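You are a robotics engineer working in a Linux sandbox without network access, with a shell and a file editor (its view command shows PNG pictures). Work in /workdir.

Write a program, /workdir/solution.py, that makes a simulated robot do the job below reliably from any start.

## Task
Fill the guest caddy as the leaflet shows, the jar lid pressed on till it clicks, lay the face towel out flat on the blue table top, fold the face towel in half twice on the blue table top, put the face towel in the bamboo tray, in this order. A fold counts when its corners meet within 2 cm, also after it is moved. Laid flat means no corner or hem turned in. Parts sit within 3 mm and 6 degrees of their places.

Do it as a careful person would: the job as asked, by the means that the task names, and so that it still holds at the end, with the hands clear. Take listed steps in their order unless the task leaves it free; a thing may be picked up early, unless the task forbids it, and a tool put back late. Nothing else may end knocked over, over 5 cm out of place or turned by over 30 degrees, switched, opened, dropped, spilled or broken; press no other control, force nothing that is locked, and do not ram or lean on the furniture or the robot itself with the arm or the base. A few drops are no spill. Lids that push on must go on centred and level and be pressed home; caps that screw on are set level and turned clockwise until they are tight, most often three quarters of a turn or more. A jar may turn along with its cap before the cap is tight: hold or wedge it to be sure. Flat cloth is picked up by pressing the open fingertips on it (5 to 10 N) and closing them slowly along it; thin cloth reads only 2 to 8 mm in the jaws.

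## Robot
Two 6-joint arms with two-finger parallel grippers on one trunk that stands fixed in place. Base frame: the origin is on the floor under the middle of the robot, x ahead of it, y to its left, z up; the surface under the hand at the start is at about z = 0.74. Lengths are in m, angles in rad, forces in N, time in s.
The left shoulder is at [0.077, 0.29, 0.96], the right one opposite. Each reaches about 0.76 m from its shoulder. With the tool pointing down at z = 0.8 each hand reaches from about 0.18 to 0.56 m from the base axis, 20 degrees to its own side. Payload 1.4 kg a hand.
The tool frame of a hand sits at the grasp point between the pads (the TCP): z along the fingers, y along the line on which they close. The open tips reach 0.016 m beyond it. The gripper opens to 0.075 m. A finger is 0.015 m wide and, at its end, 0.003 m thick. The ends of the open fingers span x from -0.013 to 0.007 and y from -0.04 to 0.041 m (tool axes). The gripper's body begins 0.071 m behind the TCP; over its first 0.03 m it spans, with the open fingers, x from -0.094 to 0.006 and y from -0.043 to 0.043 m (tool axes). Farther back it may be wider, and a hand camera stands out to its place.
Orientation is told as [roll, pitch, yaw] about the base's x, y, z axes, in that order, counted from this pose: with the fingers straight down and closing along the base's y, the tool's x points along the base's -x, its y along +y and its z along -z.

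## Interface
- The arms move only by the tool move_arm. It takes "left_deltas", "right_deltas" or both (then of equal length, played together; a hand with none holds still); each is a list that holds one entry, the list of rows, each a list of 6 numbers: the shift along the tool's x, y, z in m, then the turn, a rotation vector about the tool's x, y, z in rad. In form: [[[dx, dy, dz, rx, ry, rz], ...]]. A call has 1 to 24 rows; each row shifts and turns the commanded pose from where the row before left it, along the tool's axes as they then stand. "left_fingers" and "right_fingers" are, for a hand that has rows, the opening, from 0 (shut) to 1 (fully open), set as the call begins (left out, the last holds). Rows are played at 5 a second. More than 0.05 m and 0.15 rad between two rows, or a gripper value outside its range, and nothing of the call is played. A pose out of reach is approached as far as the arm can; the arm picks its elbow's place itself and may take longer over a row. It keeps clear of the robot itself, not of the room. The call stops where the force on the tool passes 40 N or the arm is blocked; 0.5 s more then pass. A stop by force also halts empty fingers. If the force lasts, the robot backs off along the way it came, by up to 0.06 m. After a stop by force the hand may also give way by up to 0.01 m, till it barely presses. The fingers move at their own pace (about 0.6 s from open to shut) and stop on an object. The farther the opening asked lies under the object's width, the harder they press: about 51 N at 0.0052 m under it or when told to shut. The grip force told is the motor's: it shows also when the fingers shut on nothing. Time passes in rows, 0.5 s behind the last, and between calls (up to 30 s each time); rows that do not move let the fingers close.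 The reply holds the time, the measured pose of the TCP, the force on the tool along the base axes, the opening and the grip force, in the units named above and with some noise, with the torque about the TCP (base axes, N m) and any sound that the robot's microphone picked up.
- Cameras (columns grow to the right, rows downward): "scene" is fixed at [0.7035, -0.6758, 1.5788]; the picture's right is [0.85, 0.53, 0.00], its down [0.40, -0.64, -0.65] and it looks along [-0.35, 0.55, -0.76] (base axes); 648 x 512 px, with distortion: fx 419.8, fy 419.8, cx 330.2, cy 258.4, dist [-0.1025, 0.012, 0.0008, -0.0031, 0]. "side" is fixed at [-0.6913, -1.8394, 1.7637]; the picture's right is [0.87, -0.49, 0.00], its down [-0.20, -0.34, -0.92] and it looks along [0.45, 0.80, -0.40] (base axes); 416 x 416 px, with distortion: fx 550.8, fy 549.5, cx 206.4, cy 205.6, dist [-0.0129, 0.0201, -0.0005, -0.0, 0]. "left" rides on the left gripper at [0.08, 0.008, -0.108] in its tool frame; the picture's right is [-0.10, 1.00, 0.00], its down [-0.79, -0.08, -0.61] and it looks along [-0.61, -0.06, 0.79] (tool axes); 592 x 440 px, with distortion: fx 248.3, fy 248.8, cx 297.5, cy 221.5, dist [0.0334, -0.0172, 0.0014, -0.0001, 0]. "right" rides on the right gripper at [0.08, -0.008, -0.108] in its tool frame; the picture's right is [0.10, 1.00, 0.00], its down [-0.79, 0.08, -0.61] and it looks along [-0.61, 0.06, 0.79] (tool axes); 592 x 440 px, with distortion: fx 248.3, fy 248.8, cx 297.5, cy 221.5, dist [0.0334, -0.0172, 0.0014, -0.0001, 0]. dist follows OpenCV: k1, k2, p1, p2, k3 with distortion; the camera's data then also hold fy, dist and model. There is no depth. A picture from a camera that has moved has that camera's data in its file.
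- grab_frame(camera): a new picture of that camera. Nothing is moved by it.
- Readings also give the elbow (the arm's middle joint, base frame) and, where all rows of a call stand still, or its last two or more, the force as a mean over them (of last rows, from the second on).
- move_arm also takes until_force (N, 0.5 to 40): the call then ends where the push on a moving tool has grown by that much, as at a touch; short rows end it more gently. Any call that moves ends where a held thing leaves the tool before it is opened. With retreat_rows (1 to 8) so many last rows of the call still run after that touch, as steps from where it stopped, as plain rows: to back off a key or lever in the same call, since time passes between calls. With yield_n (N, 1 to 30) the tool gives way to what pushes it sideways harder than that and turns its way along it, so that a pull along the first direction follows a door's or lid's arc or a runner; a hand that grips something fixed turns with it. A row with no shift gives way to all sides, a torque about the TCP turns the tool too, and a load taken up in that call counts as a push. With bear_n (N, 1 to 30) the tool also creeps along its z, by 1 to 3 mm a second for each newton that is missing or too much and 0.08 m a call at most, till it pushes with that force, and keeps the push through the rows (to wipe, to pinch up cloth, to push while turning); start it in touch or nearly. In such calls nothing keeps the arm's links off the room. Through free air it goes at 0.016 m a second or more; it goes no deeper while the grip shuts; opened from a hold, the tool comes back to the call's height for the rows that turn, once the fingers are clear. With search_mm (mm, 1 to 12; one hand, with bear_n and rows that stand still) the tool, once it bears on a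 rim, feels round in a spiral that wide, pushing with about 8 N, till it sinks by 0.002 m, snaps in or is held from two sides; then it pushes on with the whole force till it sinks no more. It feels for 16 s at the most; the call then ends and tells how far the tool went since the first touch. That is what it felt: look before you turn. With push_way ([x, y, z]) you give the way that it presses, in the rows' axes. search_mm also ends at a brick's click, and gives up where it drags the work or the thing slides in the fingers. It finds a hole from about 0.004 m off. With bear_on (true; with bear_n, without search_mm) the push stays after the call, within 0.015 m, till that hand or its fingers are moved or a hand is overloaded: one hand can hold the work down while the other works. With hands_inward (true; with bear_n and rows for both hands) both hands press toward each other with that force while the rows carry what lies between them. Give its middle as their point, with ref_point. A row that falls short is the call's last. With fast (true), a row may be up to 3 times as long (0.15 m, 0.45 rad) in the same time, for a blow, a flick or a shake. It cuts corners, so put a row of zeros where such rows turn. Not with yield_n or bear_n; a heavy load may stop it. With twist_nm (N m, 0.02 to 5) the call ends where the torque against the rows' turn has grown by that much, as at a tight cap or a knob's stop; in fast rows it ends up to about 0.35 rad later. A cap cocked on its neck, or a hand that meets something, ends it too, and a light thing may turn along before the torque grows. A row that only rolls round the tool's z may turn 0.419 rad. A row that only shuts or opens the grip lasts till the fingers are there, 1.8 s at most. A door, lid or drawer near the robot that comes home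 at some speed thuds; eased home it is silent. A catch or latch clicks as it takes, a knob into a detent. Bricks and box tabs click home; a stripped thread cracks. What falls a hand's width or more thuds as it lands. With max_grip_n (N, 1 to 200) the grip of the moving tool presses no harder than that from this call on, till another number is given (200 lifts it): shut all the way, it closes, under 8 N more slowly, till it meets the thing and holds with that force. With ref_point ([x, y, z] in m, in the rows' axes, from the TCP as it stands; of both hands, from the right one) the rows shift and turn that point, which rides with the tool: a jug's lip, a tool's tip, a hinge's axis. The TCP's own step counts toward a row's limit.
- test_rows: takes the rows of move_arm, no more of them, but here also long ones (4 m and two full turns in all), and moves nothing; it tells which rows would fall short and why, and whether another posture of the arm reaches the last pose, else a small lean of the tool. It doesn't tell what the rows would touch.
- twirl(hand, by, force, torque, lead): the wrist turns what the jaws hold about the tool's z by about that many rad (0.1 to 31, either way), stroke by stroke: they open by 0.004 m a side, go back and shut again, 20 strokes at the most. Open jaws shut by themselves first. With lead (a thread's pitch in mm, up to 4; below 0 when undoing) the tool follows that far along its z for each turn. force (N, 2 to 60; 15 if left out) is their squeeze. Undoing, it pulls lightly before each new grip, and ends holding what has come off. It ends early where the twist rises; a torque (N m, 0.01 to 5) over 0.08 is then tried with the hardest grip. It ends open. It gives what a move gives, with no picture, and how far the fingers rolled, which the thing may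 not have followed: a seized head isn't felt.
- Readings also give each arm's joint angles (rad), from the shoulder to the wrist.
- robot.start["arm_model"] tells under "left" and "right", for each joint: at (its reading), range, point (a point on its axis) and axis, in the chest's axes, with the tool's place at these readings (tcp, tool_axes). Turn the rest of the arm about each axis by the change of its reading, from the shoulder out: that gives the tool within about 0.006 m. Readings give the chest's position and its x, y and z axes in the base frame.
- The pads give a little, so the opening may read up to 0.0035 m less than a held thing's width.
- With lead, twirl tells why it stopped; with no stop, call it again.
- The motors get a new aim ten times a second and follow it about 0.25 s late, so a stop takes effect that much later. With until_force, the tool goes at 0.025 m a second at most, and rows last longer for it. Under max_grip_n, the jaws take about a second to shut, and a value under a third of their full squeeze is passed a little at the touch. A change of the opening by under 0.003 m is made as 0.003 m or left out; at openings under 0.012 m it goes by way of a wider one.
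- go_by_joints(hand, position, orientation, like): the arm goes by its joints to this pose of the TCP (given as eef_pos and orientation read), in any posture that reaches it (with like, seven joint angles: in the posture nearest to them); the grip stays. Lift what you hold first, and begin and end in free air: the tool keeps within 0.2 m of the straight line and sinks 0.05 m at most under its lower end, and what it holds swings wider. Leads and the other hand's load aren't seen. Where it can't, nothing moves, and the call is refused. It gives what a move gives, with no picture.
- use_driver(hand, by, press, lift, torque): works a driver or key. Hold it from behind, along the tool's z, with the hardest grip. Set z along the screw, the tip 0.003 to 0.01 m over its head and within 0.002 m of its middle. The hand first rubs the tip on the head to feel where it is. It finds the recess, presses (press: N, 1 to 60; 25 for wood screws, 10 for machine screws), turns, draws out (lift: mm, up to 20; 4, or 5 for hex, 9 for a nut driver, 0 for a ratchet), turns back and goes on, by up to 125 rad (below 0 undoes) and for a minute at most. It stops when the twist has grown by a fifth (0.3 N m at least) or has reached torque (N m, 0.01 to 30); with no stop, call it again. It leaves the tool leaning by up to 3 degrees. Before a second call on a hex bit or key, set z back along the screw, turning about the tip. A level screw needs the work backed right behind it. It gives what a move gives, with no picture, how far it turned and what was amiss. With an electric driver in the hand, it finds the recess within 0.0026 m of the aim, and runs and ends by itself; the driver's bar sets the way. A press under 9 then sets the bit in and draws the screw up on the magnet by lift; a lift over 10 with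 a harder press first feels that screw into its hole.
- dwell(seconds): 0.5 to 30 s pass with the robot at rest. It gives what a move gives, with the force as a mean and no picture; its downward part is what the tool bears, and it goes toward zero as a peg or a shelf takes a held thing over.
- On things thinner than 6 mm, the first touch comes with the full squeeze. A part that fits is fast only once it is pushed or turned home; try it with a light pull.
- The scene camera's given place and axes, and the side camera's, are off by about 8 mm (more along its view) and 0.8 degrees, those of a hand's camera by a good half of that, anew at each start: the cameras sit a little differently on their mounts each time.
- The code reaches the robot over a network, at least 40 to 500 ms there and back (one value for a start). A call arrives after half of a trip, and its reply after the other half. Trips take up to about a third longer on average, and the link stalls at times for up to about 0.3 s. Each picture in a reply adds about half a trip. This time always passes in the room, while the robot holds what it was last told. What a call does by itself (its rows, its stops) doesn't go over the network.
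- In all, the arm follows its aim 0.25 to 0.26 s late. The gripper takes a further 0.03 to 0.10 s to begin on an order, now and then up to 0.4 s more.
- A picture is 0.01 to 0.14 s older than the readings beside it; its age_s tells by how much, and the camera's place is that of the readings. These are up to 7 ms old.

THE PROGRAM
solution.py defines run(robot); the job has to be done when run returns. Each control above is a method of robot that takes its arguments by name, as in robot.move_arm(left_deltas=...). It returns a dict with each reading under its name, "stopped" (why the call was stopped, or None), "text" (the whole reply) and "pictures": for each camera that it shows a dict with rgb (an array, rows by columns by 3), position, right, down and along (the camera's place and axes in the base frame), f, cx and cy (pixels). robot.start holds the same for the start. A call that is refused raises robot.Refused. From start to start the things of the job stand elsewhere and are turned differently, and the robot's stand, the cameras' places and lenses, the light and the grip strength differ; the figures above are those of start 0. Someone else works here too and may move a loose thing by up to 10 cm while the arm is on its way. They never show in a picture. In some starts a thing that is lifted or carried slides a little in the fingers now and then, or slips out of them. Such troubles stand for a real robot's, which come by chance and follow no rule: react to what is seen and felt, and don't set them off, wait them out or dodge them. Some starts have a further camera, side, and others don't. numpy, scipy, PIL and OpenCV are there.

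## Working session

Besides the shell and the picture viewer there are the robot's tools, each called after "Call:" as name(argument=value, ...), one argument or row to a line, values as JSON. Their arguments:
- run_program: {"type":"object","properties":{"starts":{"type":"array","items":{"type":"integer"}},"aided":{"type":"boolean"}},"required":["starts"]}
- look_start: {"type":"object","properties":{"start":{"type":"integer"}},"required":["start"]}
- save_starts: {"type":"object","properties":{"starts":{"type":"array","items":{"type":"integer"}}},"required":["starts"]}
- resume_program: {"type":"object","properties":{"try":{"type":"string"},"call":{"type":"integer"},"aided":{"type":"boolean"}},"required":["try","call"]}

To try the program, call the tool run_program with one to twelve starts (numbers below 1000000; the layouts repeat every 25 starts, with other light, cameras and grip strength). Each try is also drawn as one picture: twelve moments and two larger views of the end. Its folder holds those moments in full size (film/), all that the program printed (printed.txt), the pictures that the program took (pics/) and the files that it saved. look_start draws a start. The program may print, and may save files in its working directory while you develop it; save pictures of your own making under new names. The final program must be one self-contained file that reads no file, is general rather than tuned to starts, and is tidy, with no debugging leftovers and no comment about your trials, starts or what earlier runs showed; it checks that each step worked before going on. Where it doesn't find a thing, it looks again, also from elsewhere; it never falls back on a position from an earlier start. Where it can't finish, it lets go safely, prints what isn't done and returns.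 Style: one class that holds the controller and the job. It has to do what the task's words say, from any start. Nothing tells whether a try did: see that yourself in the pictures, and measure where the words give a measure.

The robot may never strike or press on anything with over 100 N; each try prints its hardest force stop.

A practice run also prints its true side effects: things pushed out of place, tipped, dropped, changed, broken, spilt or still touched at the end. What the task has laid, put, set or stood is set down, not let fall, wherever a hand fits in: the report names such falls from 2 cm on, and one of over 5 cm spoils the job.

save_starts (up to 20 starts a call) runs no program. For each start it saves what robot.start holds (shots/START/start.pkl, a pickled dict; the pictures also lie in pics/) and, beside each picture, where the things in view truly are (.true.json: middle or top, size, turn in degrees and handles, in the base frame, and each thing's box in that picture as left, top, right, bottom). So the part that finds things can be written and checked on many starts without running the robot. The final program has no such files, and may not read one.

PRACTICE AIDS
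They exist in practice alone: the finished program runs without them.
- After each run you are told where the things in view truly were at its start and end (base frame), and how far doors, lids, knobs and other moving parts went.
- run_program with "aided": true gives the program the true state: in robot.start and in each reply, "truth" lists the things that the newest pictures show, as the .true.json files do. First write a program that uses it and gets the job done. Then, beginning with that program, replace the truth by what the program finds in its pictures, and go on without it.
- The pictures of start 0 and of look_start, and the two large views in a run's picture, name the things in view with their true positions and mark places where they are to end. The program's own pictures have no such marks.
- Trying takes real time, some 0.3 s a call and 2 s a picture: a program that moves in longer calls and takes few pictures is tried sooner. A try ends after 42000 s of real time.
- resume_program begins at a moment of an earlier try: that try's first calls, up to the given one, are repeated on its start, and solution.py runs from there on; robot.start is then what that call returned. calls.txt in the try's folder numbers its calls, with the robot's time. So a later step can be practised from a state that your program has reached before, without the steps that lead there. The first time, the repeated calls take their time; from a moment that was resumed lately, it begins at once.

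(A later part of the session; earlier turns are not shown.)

```bash
cd /workdir/dev; cat seq.sh lg.sh; ./seq.sh 053; python t_f2.py 053; cat t_scoop.py
```

```text
#!/bin/bash
# seq.sh RUN: one line per start with the steps and how open the towel lay after each
for d in /workdir/runs/${1}_start*; do echo -n "${d##*start}: "; grep -E '^\[[0-9]+ [0-9]+\] ([a-z0-9]+\.end|END|TROUBLE [a-z0-9]+ )' $d/log.txt | grep -v 'TROUBLE in' | sed -E 's/^\[([0-9]+) [0-9]+\] (f2|tray)\.end .*wide ([0-9]+).*/\2@\1(w\3)/; s/^\[([0-9]+) [0-9]+\] f1\.end .*near \[([0-9, ]+)\].*/f1@\1(\2)/; s/^\[([0-9]+) [0-9]+\] ([a-z0-9]+)\.end .*open ([0-9.]+) .*/\2@\1(\3)/; s/^\[[0-9 ]+\] TROUBLE.*/!/; s/^\[[0-9 ]+\] END.*wide ([0-9]+).*/END(w\1)/; s/, /,/g' | tr '\n' ' '; echo; done
#!/bin/bash
# lg.sh RUN pattern width starts...
r=$1; pat=$2; w=$3; shift 3
for d in /workdir/runs/${r}_start*; do s=${d##*start}; if [ $# -gt 0 ] && [[ ! " $* " =~ " $s " ]]; then continue; fi; echo "== $s"; grep -E "$pat" $d/log.txt | sed 's/array//g; s/np.float64//g; s/, /,/g' | cut -c1-$w; done
126: lay@36(0.54) lay@73(0.92) lay@100(1.0) f1@130(39,41,41,39) down@147(0.45) tug@148(0.45) down@168(0.49) tug@169(0.49) lay@197(0.84) lay@224(1.0) f1@248(43,25,25,43) ! f2@266(w301) down@269(0.46) f2@290(w176) down@310(0.42) tug@311(0.42) lay@339(0.75) lay@365(1.0) f1@394(14,14,16,16) ! f2@408(w300) down@411(0.52) ! f2@424(w305) down@427(0.53) f2@445(w24) END(w24) 
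128: down@156(0.42) tug@157(0.42) lay@183(0.69) lay@213(0.74) lay@242(0.83) lay@271(1.0) lay@299(1.0) lay@324(1.0) ! f1@338(286,294,295,286) down@341(1.0) ! f1@348(286,294,295,286) down@351(1.0) ! f1@358(286,294,295,286) down@361(1.0) lay@381(1.0) ! f1@395(288,293,294,288) down@398(1.0) ! f1@405(288,293,294,288) down@408(1.0) ! f1@415(288,293,294,288) down@418(1.0) lay@436(1.0) ! f1@450(289,292,296,289) down@453(1.0) ! f1@460(289,292,296,289) down@463(1.0) ! f1@470(289,292,296,289) down@473(1.0) END(w416) 
129: down@157(0.43) tug@158(0.43) lay@183(1.0) f1@212(13,9,9,13) ! f2@230(w300) down@233(0.52) ! f2@246(w299) down@249(0.52) ! f2@262(w298) down@265(0.52) down@283(0.43) tug@284(0.43) lay@312(0.39) down@337(0.41) tug@338(0.41) lay@363(0.63) lay@390(0.99) f1@419(6,4,4,6) f2@443(w203) down@467(0.39) tug@468(0.39) lay@494(0.36) down@519(0.45) tug@520(0.45) lay@548(0.81) lay@575(1.0) END(w415) 
130: lay@206(0.99) lay@233(1.0) f1@259(10,7,7,10) ! f2@273(w295) down@276(0.51) f2@295(w224) down@317(0.39) tug@318(0.39) lay@350(0.77) lay@376(0.99) f1@400(50,50,28,28) ! f2@418(w304) down@421(0.49) f2@442(w65) ! tray@457(w63) down@460(0.26) ! tray@475(w63) down@478(0.26) tray@500(w181) down@522(0.31) tug@523(0.31) lay@564(0.83) lay@590(0.88) lay@616(0.89) END(w408) 
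131: down@33(0.49) tug@34(0.49) lay@68(0.8) lay@95(0.96) lay@130(1.0) f1@159(46,28,28,46) ! f2@173(w301) down@176(0.5) ! f2@187(w303) down@190(0.49) ! f2@201(w302) down@204(0.5) down@222(0.41) tug@223(0.41) lay@251(0.65) lay@285(0.99) f1@312(46,29,29,46) ! f2@325(w303) down@328(0.5) ! f2@341(w298) down@344(0.5) ! f2@357(w298) down@360(0.49) down@376(0.46) tug@377(0.46) lay@416(0.67) lay@449(0.97) END(w414) 
132: lay@193(0.64) lay@224(1.0) f1@246(33,11,11,33) ! f2@260(w291) down@263(0.52) f2@282(w36) ! tray@295(w38) down@298(0.27) ! tray@311(w32) down@314(0.27) ! tray@329(w35) down@332(0.27) down@349(0.34) tug@350(0.34) down@378(0.43) tug@379(0.43) lay@401(0.58) lay@429(0.83) lay@454(0.98) lay@481(1.0) ! f1@501(244,244,276,276) down@504(0.93) lay@527(1.0) ! f1@546(251,251,271,271) down@549(0.94) lay@573(1.0) END(w413) 
133: lay@177(0.99) lay@202(1.0) f1@225(5,9,9,5) f2@243(w195) down@264(0.39) tug@265(0.39) lay@295(0.54) lay@322(0.56) lay@347(0.84) lay@374(0.99) f1@401(4,4,9,9) ! f2@415(w298) down@418(0.52) ! f2@431(w295) down@434(0.51) f2@451(w225) down@472(0.37) tug@473(0.37) lay@503(0.42) lay@534(0.75) lay@563(1.0) f1@588(5,17,17,5) END(w300) 
140: lay@38(0.97) lay@65(1.0) ! f1@93(11,30,30,11) down@97(0.53) lay@116(0.49) lay@143(0.52) lay@179(1.0) f1@205(23,41,41,23) f2@223(w132) ! tray@242(w131) down@245(0.29) ! tray@260(w131) down@263(0.3) ! tray@277(w130) down@280(0.3) down@298(0.39) tug@299(0.39) lay@321(0.49) lay@349(0.71) ! lay@375(0.72) down@378(0.74) lay@408(0.99) f1@437(8,4,4,8) f2@456(w25) END(w25) 
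142: down@331(0.42) tug@332(0.42) down@352(0.33) tug@353(0.33) lay@383(0.4) lay@406(0.49) lay@434(1.0) f1@460(16,49,49,16) f2@478(w36) ! tray@493(w37) down@496(0.25) tray@518(w185) down@552(0.47) tug@553(0.47) lay@576(0.99) ! f1@599(251,251,278,278) down@602(0.94) lay@627(0.99) lay@652(0.95) lay@681(0.96) lay@707(0.98) f1@732(6,6,5,5) f2@750(w59) END(w59) 
143: lay@182(0.86) lay@219(0.96) lay@248(0.86) down@270(0.86) tug@271(0.86) lay@297(0.92) lay@324(0.99) f1@350(9,9,5,5) f2@370(w21) tray@390(w11) END(w11) 
144: down@192(0.37) tug@193(0.37) lay@219(0.57) lay@244(0.95) down@266(0.4) tug@267(0.4) ! lay@277(0.4) down@280(0.4) down@303(0.53) tug@304(0.53) lay@329(0.88) lay@356(0.82) lay@390(0.88) lay@416(0.83) lay@450(0.88) lay@484(0.88) down@506(0.87) tug@507(0.87) lay@536(0.84) lay@577(0.73) lay@603(1.0) ! f1@621(275,286,286,275) down@624(0.98) f1@648(29,8,8,29) END(w302) 
145: down@153(0.44) tug@154(0.44) lay@177(0.98) f1@201(7,1,1,7) f2@220(w82) down@240(0.42) tug@241(0.42) lay@269(0.48) lay@293(0.9) lay@321(0.99) f1@346(14,14,12,12) ! f2@360(w302) down@363(0.51) ! f2@374(w298) down@377(0.51) ! f2@392(w303) down@395(0.52) down@411(0.48) tug@412(0.48) lay@440(0.96) lay@469(0.98) lay@497(1.0) f1@523(16,16,7,7) f2@542(w17) END(w17) 
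53_126@394 f1 L   8,-12 R -12,-10 | f2 TR -12, -9 TL -11, 15 BL -17, -3 w24 
53_129@419 f1 L   4,  4 R   3,  2 
53_130@400 f1 L  14,-24 R  41,-30 | f2 TR  40,-34 TL  65,  2 BL  58, -4 w65 | tray TR  48,-20 TL  62,  8 BL  58, -5 w63 
53_131@312 f1 L  45,-11 R  25,-13 
53_132@246 f1 L -29, 15 R   2, 11 | f2 TR   2, 11 TL -23, -7 BL   7, 14 w36 | tray TR   6,  9 TL -20, -4 BL  13, 14 w38 
53_133@588 f1 L   5, -2 R  17, -1 
53_140@205 f1 L  12,-19 R -35,-21 
53_140@437 f1 L   7, -3 R   4,  0 | f2 TR   4,  2 TL   9,  0 BL  12, 21 w25 
53_142@460 f1 L  48,-10 R   3,-15 | f2 TR   4,-12 TL  17,-13 BL -13,  6 w36 | tray TR   4,-16 TL  19,-17 BL -17, -9 w37 
53_142@732 f1 L   4,  4 R   5,  2 | f2 TR   5,  2 TL   7,  2 BL   6, 59 w59 
53_143@350 f1 L   5,  1 R   9,  3 | f2 TR   9,  4 TL   6,  2 BL   6, 20 w21 | tray TR  -7, -9 TL  -7, -9 BL   4, -9 w11 
53_144@648 f1 L  25, 15 R   2,  8 
53_145@523 f1 L   6,  2 R  15,  2 | f2 TR  14,  6 TL  11, -6 BL  12, 11 w17 
import re,glob,ast,sys,numpy as np
for d in sorted(glob.glob('/workdir/runs/0[3-9]*_start*')):
    try: L=open(d+'/log.txt').read().split('\n')
    except: continue
    last=None
    for i,l in enumerate(L):
        m=re.match(r'\[(\d+) \d+\] (\S+) (\[\[.*?\]\]) open (\S+) .*wide (\d+) \[(.*?)\] (.*)',l)
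        if not m: continue
        if re.match(r'(tray|f2)\.s',m[2]):
            tag=m[2].split('.')[0]
            nxt=[re.match(r'\[(\d+) \d+\] (\S+) (\[\[.*?\]\]) open (\S+) .*wide (\d+) \[(.*?)\] (.*)',x) for x in L[i+1:i+14]]; nxt=[x for x in nxt if x and x[2].startswith(tag)]
            if tag==sys.argv[1]: print(d.split('/')[-1].replace('start',''),m[1],'before w',last[5],'jaw',m[6].split(', ')[1],[ (x[2].split('.')[1],x[5],x[6].split(', ')[1]) for x in nxt[:5]].__repr__().replace("'",''))
        last=m
```

```bash
cd /workdir/dev; cat t_f1.py; python t_f1.py 053; python t_scoop.py f2 | tail -42 | cut -c1-170
```

```text
# details of each fold-1 pinch
from lib import *
import re
for d in sorted(sum((glob.glob('/workdir/runs/%s_start*'%r) for r in sys.argv[1:]),[])):
    r=d.split('/')[-1]; ks=[int(m[1]) for m in re.finditer(r'\[(\d+) \d+\] STEP f1',open(d+'/log.txt').read())]
    if not ks: continue
    D=pickle.load(open(d+'/log.pkl','rb')); S=states(r); calls=D['calls']
    for k in ks:
        n=next((n for n in range(k+1,min(k+14,len(calls))) if calls[n-1][1].get('max_grip_n')==50),None)
        if n is None or any(k<k2<n for k2 in ks): continue
        J=job_at(D,S,max(x for x in S if x<n)); out=[]
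        for h in HANDS:
            s=''
            J.reading=calls[n-2][2]; a=J.attitude(h); t0=J.tip(h); F=J.force(h); o0=J.reading[h+'_opening']
            J.reading=calls[n-1][2]; t1=J.tip(h); F1=J.force(h); o1=J.reading[h+'_opening']
            o2=calls[n][2].get(h+'_opening',0)
            out.append('%s p%.2f r%+.2f z%d>%d F%4.1f>%4.1f j%2.0f>%.1f>%.1f%s'%(h[0],a[1],a[2],t0[2]*1000-740,t1[2]*1000-740,F[2],F1[2],o0*1000,o1*1000,o2*1000,'!' if h in (calls[n][2]['stopped'] or '') else ' '))
        print(r[1:].replace('start',''),n,' | '.join(out))
53_126 122 l p0.30 r+0.00 z8>8 F10.3> 9.3 j39>3.4>3.4  | r p0.30 r+0.00 z1>2 F 8.3> 8.1 j40>3.8>3.8 
53_126 240 l p0.30 r+0.00 z3>3 F 8.6> 8.2 j40>2.9>2.8  | r p0.30 r+0.00 z2>3 F 7.0> 8.3 j40>3.5>3.4 
53_126 386 l p0.30 r-0.00 z2>2 F 8.7> 8.7 j40>3.6>3.6  | r p0.30 r+0.00 z2>2 F 7.2> 7.9 j40>4.1>4.1 
53_129 203 l p0.30 r+0.00 z3>3 F 8.7> 9.0 j40>4.2>4.2  | r p0.30 r+0.01 z3>3 F 9.0> 9.0 j40>3.5>3.5 
53_129 410 l p0.30 r-0.00 z2>2 F 9.0> 8.4 j40>4.6>4.6  | r p0.30 r+0.00 z2>1 F 7.5> 8.5 j40>4.2>4.2 
53_130 251 l p0.30 r-0.00 z3>4 F 9.3> 9.5 j40>4.0>3.7  | r p0.30 r-0.00 z3>3 F 7.2> 7.8 j40>3.4>3.4 
53_130 392 l p0.30 r-0.00 z1>2 F 9.2> 7.6 j40>3.7>3.7  | r p0.30 r-0.00 z4>4 F 9.4> 9.1 j39>4.7>2.2 
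53_131 150 l p0.30 r+0.00 z4>4 F 8.5> 9.6 j40>3.8>3.8  | r p0.30 r+0.00 z4>4 F 9.9>10.4 j40>4.2>4.2 
53_131 303 l p0.30 r+0.00 z4>4 F 8.2> 9.0 j40>3.8>3.8  | r p0.30 r-0.00 z2>2 F 6.9> 8.0 j40>4.2>4.2 
53_132 238 l p0.30 r+0.00 z3>3 F 7.4> 8.1 j40>4.1>4.1  | r p0.30 r+0.01 z3>3 F 8.3> 8.6 j40>3.9>3.9 
53_132 497 l p0.31 r+0.01 z3>3 F 8.1> 8.0 j40>3.2>3.2! | r p0.30 r+0.00 z4>4 F 8.7> 8.4 j40>0.9>0.2!
53_132 542 l p0.30 r+0.01 z3>3 F 7.7> 7.3 j40>4.1>4.1! | r p0.30 r+0.00 z4>4 F 7.8> 8.0 j40>0.7>0.0!
53_133 217 l p0.30 r+0.00 z3>3 F 9.9> 9.1 j40>2.9>2.9  | r p0.30 r+0.00 z3>3 F 9.0> 8.9 j40>3.1>3.1 
53_133 393 l p0.29 r-0.00 z2>3 F10.0> 9.0 j39>3.8>3.8  | r p0.30 r+0.00 z2>2 F 7.6> 8.3 j40>3.1>3.1 
53_133 580 l p0.30 r-0.00 z3>3 F 7.7> 8.7 j40>3.4>3.4  | r p0.30 r+0.01 z1>1 F 8.8> 9.0 j40>3.8>3.8 
53_140 86 l p0.30 r-0.01 z2>2 F10.2>10.2 j40>4.0>4.0  | r p0.30 r+0.00 z3>2 F 7.9> 8.1 j40>6.8>6.2 
53_140 197 l p0.30 r-0.00 z2>2 F 8.2> 8.6 j40>4.6>4.6  | r p0.30 r-0.00 z2>2 F 7.5> 8.2 j40>3.5>3.0 
53_140 428 l p0.30 r-0.00 z1>1 F 8.8> 8.1 j40>3.1>3.1  | r p0.30 r+0.00 z1>1 F 7.5> 7.9 j40>4.4>4.3 
53_142 452 l p0.30 r-0.00 z3>3 F 9.3> 8.7 j40>3.6>3.6  | r p0.30 r-0.01 z3>3 F10.3> 8.6 j40>3.1>3.1 
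53_142 595 l p0.30 r-0.00 z3>3 F11.0>10.2 j40>3.9>3.9! | r p0.30 r+0.00 z3>2 F 8.7> 9.1 j40>0.0>0.0!
53_142 724 l p0.30 r+0.00 z3>3 F 7.3> 8.7 j40>3.4>3.4  | r p0.30 r-0.00 z3>3 F 9.0> 8.7 j40>3.4>3.1 
53_143 342 l p0.46 r+0.02 z5>4 F 8.3> 8.2 j40>3.5>3.4  | r p0.30 r+0.01 z4>4 F 9.4> 9.1 j40>3.0>3.0 
53_144 617 l p0.30 r-0.00 z4>4 F 7.5> 7.9 j40>0.5>0.0! | r p0.30 r+0.00 z2>2 F 6.9> 7.0 j40>1.7>0.0 
53_144 640 l p0.30 r+0.00 z4>4 F 9.4> 8.8 j40>3.6>3.4  | r p0.31 r+0.00 z2>3 F 7.2> 8.0 j40>7.0>3.8 
53_145 193 l p0.29 r-0.01 z4>4 F10.3> 9.2 j40>4.0>4.0  | r p0.30 r-0.00 z3>3 F 8.9> 7.2 j40>3.6>3.4 
53_145 338 l p0.30 r+0.00 z4>4 F10.3> 9.9 j40>4.6>4.6  | r p0.30 r-0.01 z3>3 F 8.2> 8.4 j40>4.2>4.2 
53_145 515 l p0.29 r-0.01 z3>3 F 8.7> 9.9 j40>4.6>4.6  | r p0.30 r-0.00 z2>2 F 7.8> 7.7 j40>3.2>3.2 
046_1 138 before w 300 jaw 3.1 [(c2, 154, 2.3), (c3, 188, 2.3), (c4, 207, 2.3), (c5, 189, 2.3), (c6, 185, 2.3)]
046_15 70 before w 304 jaw 4.3 [(c2, 92, 4.3), (c3, 66, 4.3), (c4, 212, 4.3), (c5, 70, 4.0), (c6, 70, 4.0)]
046_26 101 before w 299 jaw 4.0 [(c2, 75, 4.0), (c3, 69, 4.0), (c4, 199, 4.0), (c5, 62, 4.0), (c6, 61, 4.0)]
046_31 100 before w 305 jaw 3.8 [(c2, 224, 2.4), (c3, 225, 2.4), (c4, 209, 2.4), (c5, 214, 2.4), (c6, 215, 2.4)]
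046_31 197 before w 300 jaw 2.4 [(c2, 140, 2.4), (c3, 163, 2.4), (c4, 211, 2.4), (c5, 191, 2.4), (c6, 190, 2.4)]
046_56 69 before w 302 jaw 4.3 [(c2, 44, 4.1), (c3, 62, 4.1), (c4, 201, 4.1), (c5, 46, 4.1), (c6, 47, 4.1)]
046_6 75 before w 302 jaw 4.1 [(c2, 63, 3.1), (c3, 39, 3.1), (c4, 240, 3.1), (c5, 116, 3.1), (c6, 121, 2.4)]
046_65 142 before w 308 jaw 3.8 [(c2, 220, 2.4), (c3, 169, 2.4), (c4, 214, 2.4), (c5, 138, 2.4), (c6, 127, 2.4)]
047_15 120 before w 297 jaw 4.0 [(c2, 149, 4.0), (c4, 21, 4.0), (c6, 16, 24.2), (end, 16, 24.2)]
047_31 110 before w 292 jaw 3.5 [(c2, 143, 3.2), (c4, 23, 3.2), (c6, 24, 24.1), (end, 24, 24.1)]
047_56 108 before w 308 jaw 2.7 [(c2, 286, 2.4), (c4, 189, 2.4), (c6, 194, 24.6), (end, 194, 24.6)]
047_6 92 before w 298 jaw 3.4 [(c2, 136, 3.4), (c4, 25, 3.4), (c6, 23, 24.1), (end, 23, 24.1)]
047_65 164 before w 299 jaw 4.2 [(c2, 138, 4.2), (c4, 20, 4.2), (c6, 21, 24.1), (end, 21, 24.1)]
047_76 151 before w 305 jaw 3.8 [(c2, 198, 3.2), (c4, 64, 2.9), (c6, 64, 24.1), (end, 64, 24.1)]
047_81 115 before w 299 jaw 3.7 [(c2, 151, 3.7), (c4, 27, 3.7), (c6, 26, 23.6), (end, 26, 23.6)]
048_31 125 before w 297 jaw 4.6 [(c2, 132, 3.8), (c4, 13, 4.2), (c6, 14, 24.1), (end, 14, 24.1)]
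048_40 184 before w 302 jaw 2.3 [(c2, 292, 2.3), (c4, 213, 2.3), (c6, 213, 24.6), (end, 213, 24.6)]
048_51 145 before w 309 jaw 2.6 [(c2, 289, 2.6), (c4, 215, 2.6), (c6, 225, 23.5), (end, 225, 23.5)]
048_6 110 before w 298 jaw 3.4 [(c2, 166, 3.4), (c4, 17, 2.4), (c6, 20, 24.5), (end, 20, 24.5)]
048_76 110 before w 300 jaw 6.4 [(c2, 158, 3.2), (c4, 24, 3.2), (c6, 24, 24.1), (end, 24, 24.1)]
048_81 129 before w 300 jaw 5.6 [(c2, 144, 4.0), (c4, 15, 4.3), (c6, 19, 24.2), (end, 19, 24.2)]
049_38 291 before w 301 jaw 3.8 [(c2, 134, 3.2), (c3, 16, 3.1), (end, 16, 23.9)]
052_100 372 before w 297 jaw 3.4 [(c2, 137, 3.4), (c3, 16, 3.4), (end, 17, 23.6)]
052_101 290 before w 299 jaw 4.9 [(c2, 136, 4.0), (c3, 25, 4.2), (end, 20, 24.1)]
052_122 270 before w 304 jaw 4.1 [(c2, 140, 4.1), (c3, 22, 4.1), (end, 26, 24.1)]
053_126 282 before w 301 jaw 3.4 [(c2, 307, 2.4), (c3, 173, 2.2), (end, 176, 24.4)]
053_126 437 before w 305 jaw 3.6 [(c2, 153, 3.1), (c3, 24, 2.2), (end, 24, 24.4)]
053_129 435 before w 299 jaw 3.5 [(c2, 228, 2.4), (c3, 204, 2.4), (end, 203, 24.5)]
053_130 287 before w 295 jaw 3.4 [(c2, 290, 2.5), (c3, 223, 2.5), (end, 224, 24.5)]
053_130 434 before w 304 jaw 3.7 [(c2, 146, 3.4), (c3, 63, 3.4), (end, 65, 24.5)]
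053_132 274 before w 291 jaw 3.9 [(c2, 142, 3.9), (c3, 25, 3.9), (end, 36, 23.9)]
053_133 235 before w 301 jaw 3.4 [(c2, 289, 2.4), (c3, 185, 2.4), (end, 195, 24.5)]
053_133 443 before w 295 jaw 3.6 [(c2, 291, 2.6), (c3, 219, 2.4), (end, 225, 23.5)]
053_140 215 before w 317 jaw 3.2 [(c2, 144, 2.0), (c3, 129, 2.0), (end, 132, 24.1)]
053_140 448 before w 298 jaw 3.6 [(c2, 129, 3.1), (c3, 25, 2.5), (end, 25, 24.4)]
053_142 470 before w 306 jaw 3.9 [(c2, 171, 3.9), (c3, 67, 3.9), (end, 36, 23.8)]
053_142 742 before w 297 jaw 3.6 [(c2, 122, 2.5), (c3, 59, 2.5), (end, 59, 24.4)]
053_143 362 before w 299 jaw 5.2 [(c2, 143, 3.7), (c3, 21, 3.6), (end, 21, 23.6)]
053_145 212 before w 297 jaw 3.4 [(c2, 123, 2.5), (c3, 81, 2.5), (end, 82, 24.6)]
053_145 534 before w 299 jaw 4.2 [(c2, 145, 4.0), (c3, 15, 4.0), (end, 17, 23.9)]
```

```bash
cd /workdir/dev; ./lg.sh 053 '.' 260 131 | awk '/\[13[0-9] /,/\[176 /' | cut -c1-260 | head -40
```

```text
[130 262] lay.end [[224,112,743],[234,-182,756],[525,-183,743],[520,114,743]] open 1.0 near [294,291,291,296] wide 421 [29.6,29.6] []
[141 284] look [[224,112,743],[234,-182,756],[525,-183,743],[520,114,743]] open 1.0 near [294,291,291,296] wide 421 [74.9,74.9] []
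[141 284] see_towel neat [0] seen 1.00 area 0.0879 [[223,113],[233,-184],[529,-181],[520,115]] sides [297,296,296,297] missing [1,2,6,3] misfit 4 hems [0.0,0.1,0.1]
[141 284] STEP f1 
[141 284] side_spot left inset 25 twist 0.00 pitch 0.3
[141 284] side_spot right inset 25 twist 0.00 pitch 0.3
[143 290] near left [220,109] [-3,-4]
[143 290] near left [525,115] [4,0]
[144 290] near right [217,-186] [-15,-2]
[144 290] near right [530,-185] [1,-4]
[146 291] near left [220,109] [0,0]
[146 291] near left [525,115] [1,0]
[147 291] near right [218,-186] [1,0]
[147 291] near right [531,-185] [1,0]
[148 293] settle tries 0 err [0.6,0.4,1.6] from [0.6,0.4,1.6] 
[148 293] settle tries 0 err [-1.2,-0.3,-1.1] from [-1.2,-0.3,-1.1] 
[150 297] grip [(0.0038,55.2),(0.0042,56.1)]
[152 298] f1.p1 [[246,112,744],[260,-184,755],[490,-191,743],[500,106,743]] open 0.85 near [254,230,230,254] wide 389 [3.8,4.2] [[377,87,759],[382,-160,759]]
[157 312] grip [(0.0296,0.0),(0.03,0.0)]
[159 315] f1.end [[403,110,743],[490,-171,743],[518,-175,743],[449,112,743]] open 0.51 near [46,28,28,46] wide 307 [29.6,30.0] []
[163 323] look [[403,110,743],[490,-171,743],[518,-175,743],[449,112,743]] open 0.51 near [46,28,28,46] wide 307 [74.9,74.5] []
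[163 323] see_towel neat [1] seen 1.00 area 0.0430 [[312,86],[387,-210],[528,-176],[447,121]] sides [305,145,307,139] missing [7,7,11,10] misfit 8 hems [0.6,1.1]
[163 323] STEP f2 
[165 326] near right [445,123] [-1,2]
[168 330] settle tries 2 err [0.7,3.8,2.4] from [-2.2,0.2,1.4] 
[171 335] grip [(0.0285,0.0)]
[172 338] TROUBLE f2 missed a layer of the towel
[173 338] f2.end [[403,115,743],[490,-161,743],[518,-163,744],[444,121,743]] open 0.5 near [41,28,28,41] wide 301 [74.9,28.5] []
[173 338] STEP down 
[174 339] grip [(0.0414,0.2),(0.0414,0.0)]
[176 340] down.end [[403,115,743],[490,-161,743],[518,-163,744],[444,121,743]] open 0.5 near [41,28,28,41] wide 301 [41.4,41.4] []
```

```bash
cd /workdir; cd dev; python t_f2.py 04[5-9] 05[0-2] | cut -c1-190
```

```text
46_15@58 f1 L  -4, 11 R   7,  8  grip:(0.048,0.25,0.25,0.024),inside:0.026
46_26@90 f1 L   6,  6 R  12,  4 | f2 TR   9, -2 TL  23, 20 BL -28,-13 w61  grip:(0.036,0.33,0.7,0.024),inside:0.026
46_56@59 f1 L  12,  6 R  21,  7 | f2 TR  11,  4 TL  22, 34 BL -16, 11 w45  grip:(0.036,0.33,0.33,0.03),inside:0.032
47_15@110 f1 L  11, -1 R   3, -1 | f2 TR   3,  2 TL   2,  3 BL  -4, 16 w16 | tray TR  -6, -8 TL  -6, -9 BL   3, -6 w11  
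47_31@99 f1 L  16,  0 R -17,  0 | f2 TR -18,  0 TL  -1,  1 BL -12, 21 w24 | tray TR   1, 15 TL  -2, -4 BL  11,  6 w19  
47_56@92 f1 L  18, 16 R  34, 14  put_roll:0.55
47_6@80 f1 L  16,  1 R   8,  4 | f2 TR   6,  4 TL  11,  4 BL  -1, 23 w23 | tray TR  -4, -6 TL   0,-15 BL  11, -3 w16  
47_65@152 f1 L   7,  2 R  10,  5 | f2 TR   9,  5 TL   7,  6 BL   4, 21 w21  put_roll:0.55
47_76@140 f1 L  34, -9 R   7,-12 | f2 TR   7,-11 TL  12, -3 BL -47, 21 w64  depth:0.024,inside:0.018
47_81@103 f1 L  13,  4 R   9,  5 | f2 TR   9,  6 TL   8,  7 BL  -3, 26 w26 | tray TR   1,-13 TL   7,-16 BL  23, -7 w24  depth:0.024,inside:0.018
48_31@113 f1 L   6,  0 R  14,  0 | f2 TR  14,  1 TL  12, -6 BL  10,  7 w14 | tray TR  -6,-12 TL  -8,-17 BL   5,-18 w19  2,1) drops:[(0.17,0.0,((0.16,0.14),(0.115,0.1)),0.42,((0.055,0.045),(0
48_40@172 f1 L  12,  4 R   8,  6  1,2) drops:[(0.17,0.0,((0.16,0.14),(0.115,0.1)),0.42,((0.055,0.045),(0.025,0.028),(0.005,0.018))),(0.21,0.0,((0.2,0.14),(0.14,0.11)),0.42,((0.06,0.05),(0.03
48_51@133 f1 L -26, 16 R  11, 11  2,1) drops:[(0.17,0.0,((0.16,0.14),(0.115,0.1)),0.42,((0.055,0.045),(0.025,0.028),(0.005,0.018))),(0.23,0.4,((0.21,0.135),(0.13,0.1)),0.6,((0.06,0.045),(0.0
48_6@98 f1 L   9,  0 R   5,  6 | f2 TR   5,  5 TL  10,  2 BL   2, 20 w20 | tray TR  -5, -5 TL  -6,-16 BL   8,-11 w17  0,2) drops:[(0.21,0.0,((0.2,0.14),(0.14,0.11)),0.42,((0.06,0.05),(0.03,0
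48_76@98 f1 L   5,  5 R   8,  4 | f2 TR   9,  4 TL   8,  4 BL   4, 24 w24 | tray TR  -5, -8 TL  -4,-12 BL   8,-10 w13  1,2) drops:[(0.17,0.0,((0.16,0.14),(0.115,0.1)),0.42,((0.055,0.045),(0.
48_81@118 f1 L   7,  4 R  11,  3 | f2 TR  10,  5 TL   8, -5 BL   8, 14 w19 | tray TR  -5, -9 TL  -6,-13 BL  11,-18 w21  0,1) drops:[(0.23,0.4,((0.21,0.135),(0.13,0.1)),0.6,((0.06,0.045),(0.0
49_38@263 f1 L   5,  4 R   8,  7 | f2 TR   7,  8 TL  -6,  3 BL  -4, 15 w16 | tray TR  -5,-11 TL  -6, -5 BL   4, -7 w12 
52_100@360 f1 L   7, -1 R   3,  0 | f2 TR   2,  0 TL   2, -2 BL  -5, 13 w17  opening:0.033,aside:0.0
52_101@278 f1 L  12,  0 R  13,  4 | f2 TR  13,  4 TL   1, -9 BL  -6, 10 w20 | tray TR  -4,-13 TL -12, -5 BL   0, -5 w14  opening:0.039,aside:0.015
52_122@260 f1 L  -6,  9 R   5,  7 | f2 TR   6,  8 TL -13, -5 BL   2, 16 w26 | tray TR  -3, -8 TL -13,  8 BL   5, -8 w24  opening:0.039,aside:0.03
```

```bash
cd /workdir/dev; cat > t_f3.py <<'E'
# fold 1: lengths of the two halves at the pinch and after laying
import re,glob,ast,sys,numpy as np
N=np.linalg.norm
for d in sorted(sum((glob.glob('/workdir/runs/%s_start*'%r) for r in sys.argv[1:]),[])):
    s=d.split('/')[-1].replace('start','')[1:]; o=None; out=''; c=None; wait=False
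    for l in open(d+'/log.txt'):
        m=re.match(r'\[(\d+) \d+\] (\S+) (\[\[.*?\]\]) open (\S+) .*wide (\d+) \[(.*?)\] (.*)',l)
        if 'STEP f1' in l:
            k=np.argsort(np.arctan2(*(c-c.mean(0))[:,1::-1].T)); o=np.roll(k,-np.argmin(c[k,:2]@[1,-1])); c0=c[o]; out=''
        if 'see_towel' in l and wait:
            wait=False; q=re.search(r'(\[\[.*?\]\]) sides',l)
            if q:
                q=np.array(ast.literal_eval(q[1]),float); u=q[0]-q[1]; u/=N(u); a=np.array([u[1],-u[0]]); BL,BR,TR,TL=[(p[:2]-q[0])@a for p in e]
                out+=' | end L b%3d t%3d R b%3d t%3d  z%s yaw %.2f y %3d %3d %s'%(BL,TL,BR,TR,''.join('%3d'%(z-743) for z in e[[0,3,1,2],2]),np.arctan2(a[1],a[0]),(e[3]-e[0])[:2]@u,(e[2]-e[1])[:2]@u,re.search(r'neat (\[.*?\])',l)[1])
            print(out); out=''
        if not m: continue
        c=np.array(ast.literal_eval(m[3]),float)
        if m[2]=='f1.p1':
            tips=np.array(ast.literal_eval(m[7]),float); p=c[o]; a=(c0[2:].sum(0)-c0[:2].sum(0))[:2]; a/=N(a)
            if len(tips)<2: continue
            out='%s@%s z%s  L n%3d f%3d R n%3d f%3d'%(s,m[1],''.join('%3d'%(z-743) for z in c0[[0,3,1,2],2]),(tips[0]-p[0])[:2]@a,(p[3]-tips[0])[:2]@a,(tips[1]-p[1])[:2]@a,(p[2]-tips[1])[:2]@a)
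            out+=' drawn %2d %2d %2d %2d j%s yaw %5.2f'%((p[0]-c0[0])[:2]@a,(c0[3]-p[3])[:2]@a,(p[1]-c0[1])[:2]@a,(c0[2]-p[2])[:2]@a,m[6].replace(' ',''),np.arctan2(a[1],a[0]))
        if m[2]=='f1.end' and out: e=c[o]; wait=True
E
python t_f3.py 047 048 049 052 053
```

```text
47_15@103 z  3  0 10  0  L n134 f122 R n133 f121 drawn 22 18 22 10 j4.7,3.7 yaw -0.04 | end L b134 t145 R b123 t126  z  0  5  0  5 yaw 0.30 y  -1   0 [1]
47_31@93 z  0  0  3  0  L n128 f125 R n120 f 96 drawn 18 18 39 35 j3.8,3.8 yaw  0.02 | end L b124 t140 R b146 t129  z  1  0  0  5 yaw 0.24 y   0   0 [1]
47_56@86 z  0  0  3  0  L n136 f126 R n123 f110 drawn 12 15 34 26 j2.7,3.8 yaw  0.02 | end L b101 t119 R b 97 t131  z  0  9  0  0 yaw 0.26 y  15  14 []
47_6@74 z  1  0  6  0  L n131 f123 R n123 f123 drawn 18 21 30 12 j3.7,3.1 yaw -0.04 | end L b125 t141 R b140 t147  z  0  0  0  2 yaw 0.28 y   1   4 [1]
47_65@146 z  0  0  5  0  L n120 f127 R n144 f106 drawn 25 10 23 14 j3.2,4.6 yaw  0.03 | end L b131 t138 R b120 t130  z  0  5  0  0 yaw 0.21 y   1   4 [1]
47_76@134 z  0  0  6  0  L n120 f113 R n140 f108 drawn 27 30  9 22 j3.8,3.8 yaw -0.08 | end L b100 t133 R b113 t119  z  0  2  0 10 yaw 0.03 y  -9 -12 [1]
47_81@97 z  5  0  3  0  L n131 f123 R n116 f116 drawn 17 23 33 20 j4.0,3.1 yaw -0.04 | end L b127 t141 R b130 t139  z  0  6  0  0 yaw 0.27 y   3   4 [1]
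48_31@89 z  0  0  8  0  L n128 f123 R n123 f129 drawn 20 20 19 19 j3.8,3.8 yaw  0.02 | end L b134 t141 R b127 t140  z  1  7  0  0 yaw 0.29 y   0   0 [1]
48_40@148 z  0  2  2  0  L n131 f126 R n127 f123 drawn 17 17 18 22 j3.9,3.9 yaw -0.01 | end L b126 t138 R b129 t136  z  0  7  0  0 yaw 0.27 y   3   6 [1]
48_51@110 z  1  0  0  0  L n117 f104 R n124 f122 drawn 33 36 29 11 j3.7,3.4 yaw  0.00 | end L b148 t122 R b138 t148  z  7  5  4  4 yaw -0.07 y  15  11 [1]
48_6@74 z  0  0  3  0  L n125 f125 R n132 f121 drawn 20 19 21 20 j3.7,3.1 yaw  0.02 | end L b136 t145 R b144 t148  z  0  4  0  2 yaw 0.27 y   0   5 [1]
48_76@75 z  4  0  1  0  L n130 f125 R n123 f125 drawn 16 25 28 15 j3.8,3.5 yaw -0.01 | end L b141 t146 R b141 t150  z  0  6  0  3 yaw 0.00 y   4   3 [1]
48_81@94 z  0  0  5  0  L n129 f124 R n127 f113 drawn 13 20 29 24 j4.0,3.7 yaw  0.06 | end L b127 t134 R b137 t148  z  0  5  0  0 yaw 0.21 y   4   3 [1]
49_38@255 z  6  0  3  0  L n127 f127 R n130 f121 drawn 17 19 14 22 j3.4,5.4 yaw  0.10 | end L b138 t143 R b134 t143  z  0  5  0  1 yaw 0.07 y   3   7 [1]
52_100@308 z  0  0  3  0  L n124 f130 R n101 f124 drawn 11 12 33 15 j4.2,4.2 yaw  0.05 | end L b  3 t258 R b  7 t234  z  0  0  1  0 yaw 0.10 y  -6  -3 []
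52_100@352 z  0  0  3  0  L n128 f127 R n129 f127 drawn 16 21 10 20 j2.3,2.7 yaw -0.01 | end L b138 t145 R b140 t143  z  0  4  0  6 yaw 0.03 y  -1   0 [1]
52_101@270 z  0  0  2  0  L n128 f129 R n126 f123 drawn 17 18 25 21 j3.6,3.6 yaw -0.02 | end L b134 t146 R b133 t145  z  0  4  0  0 yaw -0.02 y   0   4 [1]
52_122@205 z  0  0  6  0  L n126 f125 R n131 f123 drawn 15 20 14 20 j3.8,3.8 yaw -0.05 | end L b  8 t261 R b  8 t262  z  0  0  2  0 yaw -0.04 y   2   1 []
52_122@252 z  0  0 10  0  L n126 f118 R n129 f122 drawn 18 28 10 21 j3.8,3.6 yaw  0.02 | end L b147 t141 R b137 t142  z  5  8  0  4 yaw -0.01 y   8   7 [1]
53_126@124 z  0  2 14  1  L n122 f126 R n126 f125 drawn 25 18 17 21 j3.4,3.8 yaw -0.03 | end L b102 t141 R b105 t146  z  0  0  0  0 yaw -0.06 y   1  -1 [1]
53_126@242 z  0  2 17  0  L n128 f121 R n123 f107 drawn 18 22 17 38 j2.8,3.4 yaw -0.02 | end L b 94 t132 R b101 t120  z  0  3  0  2 yaw -0.05 y -18 -16 []
53_126@388 z  4  0 11  0  L n131 f123 R n123 f103 drawn 16 23 27 36 j3.6,4.1 yaw -0.08 | end L b137 t145 R b147 t136  z  0  2  0  6 yaw -0.03 y -11 -10 [1]
53_129@205 z  0  0  5  0  L n125 f117 R n132 f121 drawn 20 27 21 19 j4.2,3.5 yaw  0.05 | end L b143 t136 R b137 t142  z  5  8  0  4 yaw 0.30 y  10   7 [1]
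53_129@412 z  7  0  9  0  L n125 f125 R n131 f122 drawn 20 23 18 19 j4.6,4.2 yaw -0.04 | end L b133 t137 R b141 t144  z  0  7  3  8 yaw 0.26 y   4   2 [1]
53_130@253 z  0  0  0  0  L n130 f124 R n123 f122 drawn 17 20 33 15 j3.7,3.4 yaw  0.03 | end L b126 t135 R b138 t143  z  0  6  0  3 yaw 0.14 y   4   5 [1]
53_130@394 z  0  0 -8  5  L n122 f124 R n137 f123 drawn 22 22 13 13 j3.7,2.2 yaw -0.17 | end L b132 t142 R b 73 t108  z  2  3  0 10 yaw 0.25 y -26 -35 []
53_131@152 z  0  0 13  0  L n130 f123 R n122 f107 drawn 21 20 25 35 j3.8,4.2 yaw  0.00 | end L b 94 t139 R b109 t135  z  0  0  0  0 yaw 0.25 y  -9 -10 [1]
53_131@305 z  3  0  0  0  L n128 f126 R n124 f103 drawn 21 17 26 40 j3.8,4.2 yaw  0.05 | end L b 93 t138 R b105 t131  z  0  0  0  0 yaw 0.25 y -10 -12 [1]
53_132@240 z  7  1  0  0  L n128 f106 R n129 f124 drawn 18 35 24 18 j4.1,3.9 yaw  0.05 | end L b153 t124 R b145 t146  z  0  7  0  6 yaw -0.05 y  14  11 [1]
53_133@219 z  2  0  5  0  L n127 f124 R n129 f120 drawn 25 23 20 17 j2.9,3.1 yaw -0.04 | end L b139 t141 R b136 t144  z  0  6  0  1 yaw 0.02 y   4   5 [1]
53_133@395 z  2  0  8  1  L n126 f129 R n120 f128 drawn 24 16 28 15 j3.8,3.1 yaw -0.06 | end L b135 t143 R b139 t142  z  0  4  0  6 yaw 0.02 y   4   1 [1]
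53_133@582 z  2  0  9  0  L n131 f125 R n124 f127 drawn 18 20 20 21 j3.4,3.8 yaw -0.02
53_140@88 z  2  0  3  0  L n124 f116 R n123 f128 drawn 22 29 28 14 j4.0,6.2 yaw  0.05 | end L b179 t179 R b124 t153  z  0  5  0  0 yaw 0.41 y  11   9 [1]
53_140@199 z  0  0  0  0  L n126 f126 R n146 f100 drawn 17 19  8 42 j4.6,3.0 yaw  0.09 | end L b128 t140 R b149 t114  z  0  6  0  2 yaw 0.37 y -19 -20 [1]
53_140@430 z 13  0  0  0  L n126 f125 R n129 f119 drawn 14 22 15 17 j3.1,4.3 yaw  0.03 | end L b131 t138 R b139 t143  z  0  5  0  6 yaw 0.29 y  -3   0 [1]
53_142@454 z  1  4  0  0  L n129 f127 R n148 f100 drawn 20 20 11 32 j3.6,3.1 yaw -0.06 | end L b 96 t144 R b112 t114  z  0  0  0 11 yaw 0.12 y -10 -15 [1]
53_142@726 z  3  1  0  0  L n130 f120 R n126 f121 drawn 20 21 24 10 j3.4,3.1 yaw -0.10 | end L b136 t140 R b134 t139  z  1  7  1  5 yaw 0.07 y   3   1 [1]
53_143@344 z  4  0 14  0  L n123 f124 R n128 f123 drawn 30 16 15 18 j3.4,3.0 yaw -0.09 | end L b136 t141 R b131 t140  z  0  5  0  5 yaw 0.00 y   0   2 [1]
53_144@642 z  3  0  0  0  L n133 f122 R n148 f101 drawn  8 10  1 34 j3.4,3.8 yaw  0.09
53_145@195 z  5  0  1  0  L n125 f130 R n123 f122 drawn 18 18 25 11 j4.0,3.4 yaw  0.02 | end L b133 t141 R b142 t141  z  0  5  0  6 yaw 0.15 y   0   0 [1]
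53_145@340 z  6  4  1  3  L n128 f125 R n123 f112 drawn 11 17 27 29 j4.6,4.2 yaw -0.02 | end L b136 t142 R b144 t136  z  0  6  0  8 yaw 0.12 y -10 -11 [1]
53_145@517 z  4  0  0  0  L n130 f126 R n124 f123 drawn 16 18 31 17 j4.6,3.2 yaw  0.05 | end L b135 t142 R b125 t140  z  0  6  0  0 yaw 0.16 y   1   1 [1]
```

```bash
cd /workdir/dev; cat t_raw.py t_stack.py; S=1 python t_raw.py 2 053_131:143 053_131:144 053_126:116 053_142:445
```

```text
from lib import *
cols=int(sys.argv[1]); ims=[]; S=float(os.environ.get('S',1.3))
for a in sys.argv[2:]:
    r,*ks=a.split(':'); D=run_log(r.replace('_','_start'))
    for k in ks:
        p=[list(c[2]['pictures'].values())[0] for c in D['calls'][:int(k)] if c[2].get('pictures')][-1]
        ims.append(cv2.putText(cv2.resize(bgr(p)[:340,100:500],None,fx=S,fy=S),r+':'+k,(5,20),0,.7,(0,0,255),2))
while len(ims)%cols: ims.append(ims[0]*0)
cv2.imwrite('/workdir/view/a.png',np.vstack([np.hstack(ims[i:i+cols]) for i in range(0,len(ims),cols)]))
from lib import *
ims=[];labs=[]
for a in sys.argv[2:]:
    r,k=a.split(':'); r=r.replace('_','_start'); J,h,rr=restore(r,int(k)); v=J.look(h)
    D=run_log(r); t=next((towel_truth(c[2]) for c in D['calls'][int(k)-1::-1] if towel_truth(c[2])),None)
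    C=np.array(t['own_corners']); uv=project(v,C); ok=in_picture(v,uv); i=np.argmin(norm(C-v.place)+~ok); c=uv[norm(C-C[i])<.04].mean(0).astype(int)
    x0,y0=np.clip(c-[60,50],0,[592-120,440-100]); o=big(v,4); dots(o,uv,4,(0,0,255),2); o=o[y0*4:(y0+100)*4,x0*4:(x0+120)*4]
    ims.append(o); labs.append(a)
montage(ims,int(sys.argv[1]),'/workdir/view/a.png',1.0,None,labs)
```

View /workdir/view/a.png

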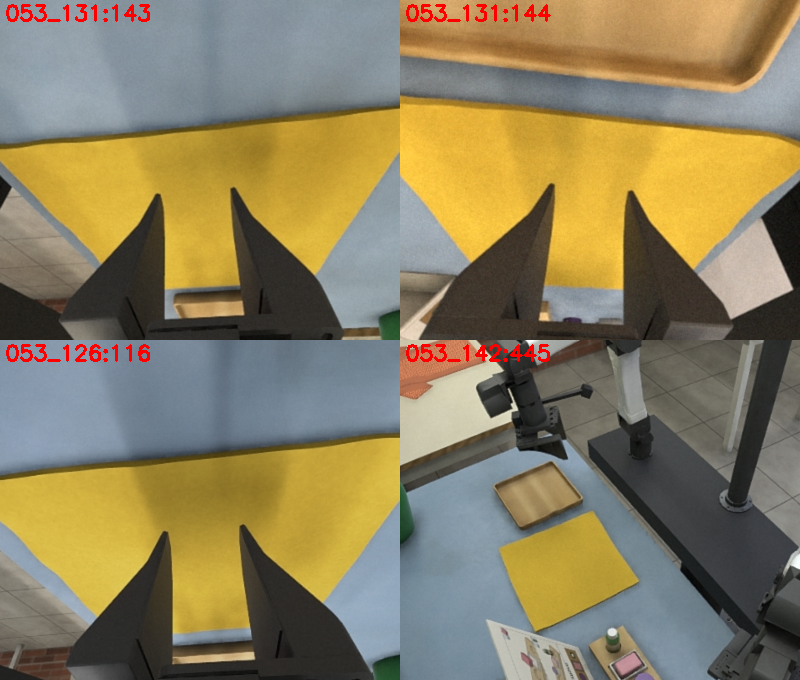

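```bash
cd /workdir/dev; cat xr.py | head -40; for s in 143 145 133 129; do grep -E "f2\.(s|c2)" ../runs/053_start$s/log.txt | cut -c1-30,90-200; done; grep -E "f2\.(s|c2)" ../runs/052_start10[01]/log.txt | cut -c1-70
```

```text
def snap(J, tag=None):
    return rel(J, tag) if tag else tw(J)
_ta = tool_axes
def tool_axes(yaw=0.0, pitch=0.0, roll=0.0):
    return yawed(yaw) @ rot([roll, 0.0, 0.0]) @ rot([0.0, -pitch, 0.0]) @ DOWN
def attitude(first, last, share):
    a, b = (np.array([s.yaw, s.pitch, getattr(s, 'roll', 0.0)]) for s in (first, last))
    return a + share * (b - a)
def ridge_spot(J, hand, a, b, inset, bias=0.0, turn=0.0, pitch=None):
    """a, b: corner records of an edge; the hand faces into the cloth"""
    along = unit(b.xy - a.xy); inward = unit(a.inward - (a.inward @ along) * along)
    tip = at((a.xy + b.xy) / 2 + inset * inward + bias * along, CLOTH); f = J.bearing(hand, tip)
    s = Record(tip=tip, yaw=f + wrap(heading(inward) + turn - f), pitch=pitch)
    s.ends = (Record(**vars(a)), Record(**vars(b))); s.inward = inward; s.along = along
    return s
def ridge_sight(J, spots, opening):
    J.travel({h: J.aloft(h, [at(s.tip[:2], CLOTH + 0.06)], [(s.yaw, s.pitch)])[0] for h, s in spots.items()}, opening)
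    for h, s in spots.items():
        v = J.look(h); new = [near_corner(v, c) for c in s.ends]
        s.tip = s.tip + at(np.mean([n - c.xy for n, c in zip(new, s.ends)], 0), 0)
        for n, c in zip(new, s.ends): c.xy = n
def ridge_pinch(J, spots, opening, press, grip=50.0):
    poses = {h: tip_at(s.tip, CLOTH, tool_axes(s.yaw, s.pitch)) for h, s in spots.items()}
    J.move({h: [raised(p, 0.035)] for h, p in poses.items()}, step=0.02)
    for h, p in poses.items(): J.settle(h, raised(p, 0.035))
    J.move({h: [p] for h, p in poses.items()}, step=0.008, press=press, rest=1)
    log('down', {h: im(J.tip(h) - s.tip) for h, s in spots.items()})
    J.grip(dict.fromkeys(spots, 0.0), max_grip_n=grip)
    snap(J, 'pinched')
    J.move({h: [raised(p, 0.015)] for h, p in poses.items()}, step=0.008)
def ridge_lay(J, spots, middle, turn, sign, length=0.135, drag=0.03, low=0.018, high=0.02, roll=0.7, back=0.02, rel_open=0.03, pitches=None):
    """lifts, turns, then lays with the hems trailing; the cloth's middle ends at middle"""
    m0 = np.mean([s.tip[:2] for s in spots.values()], 0); R = yawed(turn)[:2, :2]
    way = sign * R @ unit(-turned_left(spots['left'].tip[:2] - spots['right'].tip[:2]))
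    end = {h: middle + 0.07 * way + R @ (s.tip[:2] - m0) for h, s in spots.items()}
    def over(h, far, z): return at(end[h] - far * way, TABLE + z)
    def rolled(k): return {h: Record(yaw=s.yaw + turn, pitch=pitches[h] if pitches else s.pitch, roll=-k * roll * np.sign(way @ yawed(s.yaw + turn)[:2, 1])) for h, s in spots.items()}
    top = length + high + 0.01
    J.carry({h: [at(s.tip, TABLE + z) for z in (0.06, top)] for h, s in spots.items()}, spots, spots, 0.015, rest=2)
[362 660] f2.s1 [[449, -323, 7en 0.49 near [10, 10, 4, 4] wide 291 [75.0, 5.2] [[398, -51, 751]]
[364 663] f2.c2 [[449, -323, 7open 0.32 near [10, 10, 18, 18] wide 143 [75.0, 3.7] []
[212 342] f2.s1 [[448, 84, 756 0.5 near [8, 0, 0, 8] wide 285 [75.0, 3.4] [[406, 57, 753]]
[214 345] f2.c2 [[481, -80, 85en 0.35 near [8, 0, 0, 8] wide 123 [75.0, 2.5] []
[534 970] f2.s1 [[490, -203, 7 0.49 near [15, 15, 7, 7] wide 289 [75.0, 4.2] [[410, 59, 751]]
[536 973] f2.c2 [[490, -203, 7en 0.32 near [15, 15, 27, 27] wide 145 [75.0, 4.0] []
[235 470] f2.s1 [[432, -37, 75en 0.5 near [4, 9, 9, 4] wide 289 [74.9, 3.4] [[392, -53, 754]]
[237 475] f2.c2 [[445, -197, 8pen 0.42 near [120, 9, 9, 164] wide 289 [74.9, 2.4] []
[443 955] f2.s1 [[461, -309, 7en 0.5 near [4, 4, 6, 6] wide 290 [42.0, 3.6] [[389, -44, 748]]
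[445 959] f2.c2 [[461, -309, 7pen 0.44 near [4, 4, 139, 152] wide 291 [42.0, 2.6] []
[435 781] f2.s1 [[448, 114, 75en 0.5 near [5, 4, 4, 5] wide 284 [74.9, 3.5] [[407, 91, 753]]
[437 784] f2.c2 [[493, -43, 84n 0.41 near [107, 4, 4, 107] wide 228 [74.9, 2.4] []
../runs/052_start100/log.txt:[372 670] f2.s1 [[455, 14, 756], [468, -2
../runs/052_start100/log.txt:[374 673] f2.c2 [[465, -146, 857], [468, 
../runs/052_start101/log.txt:[290 528] f2.s1 [[451, -34, 754], [455, -
../runs/052_start101/log.txt:[292 531] f2.c2 [[444, -194, 868], [455, 
```

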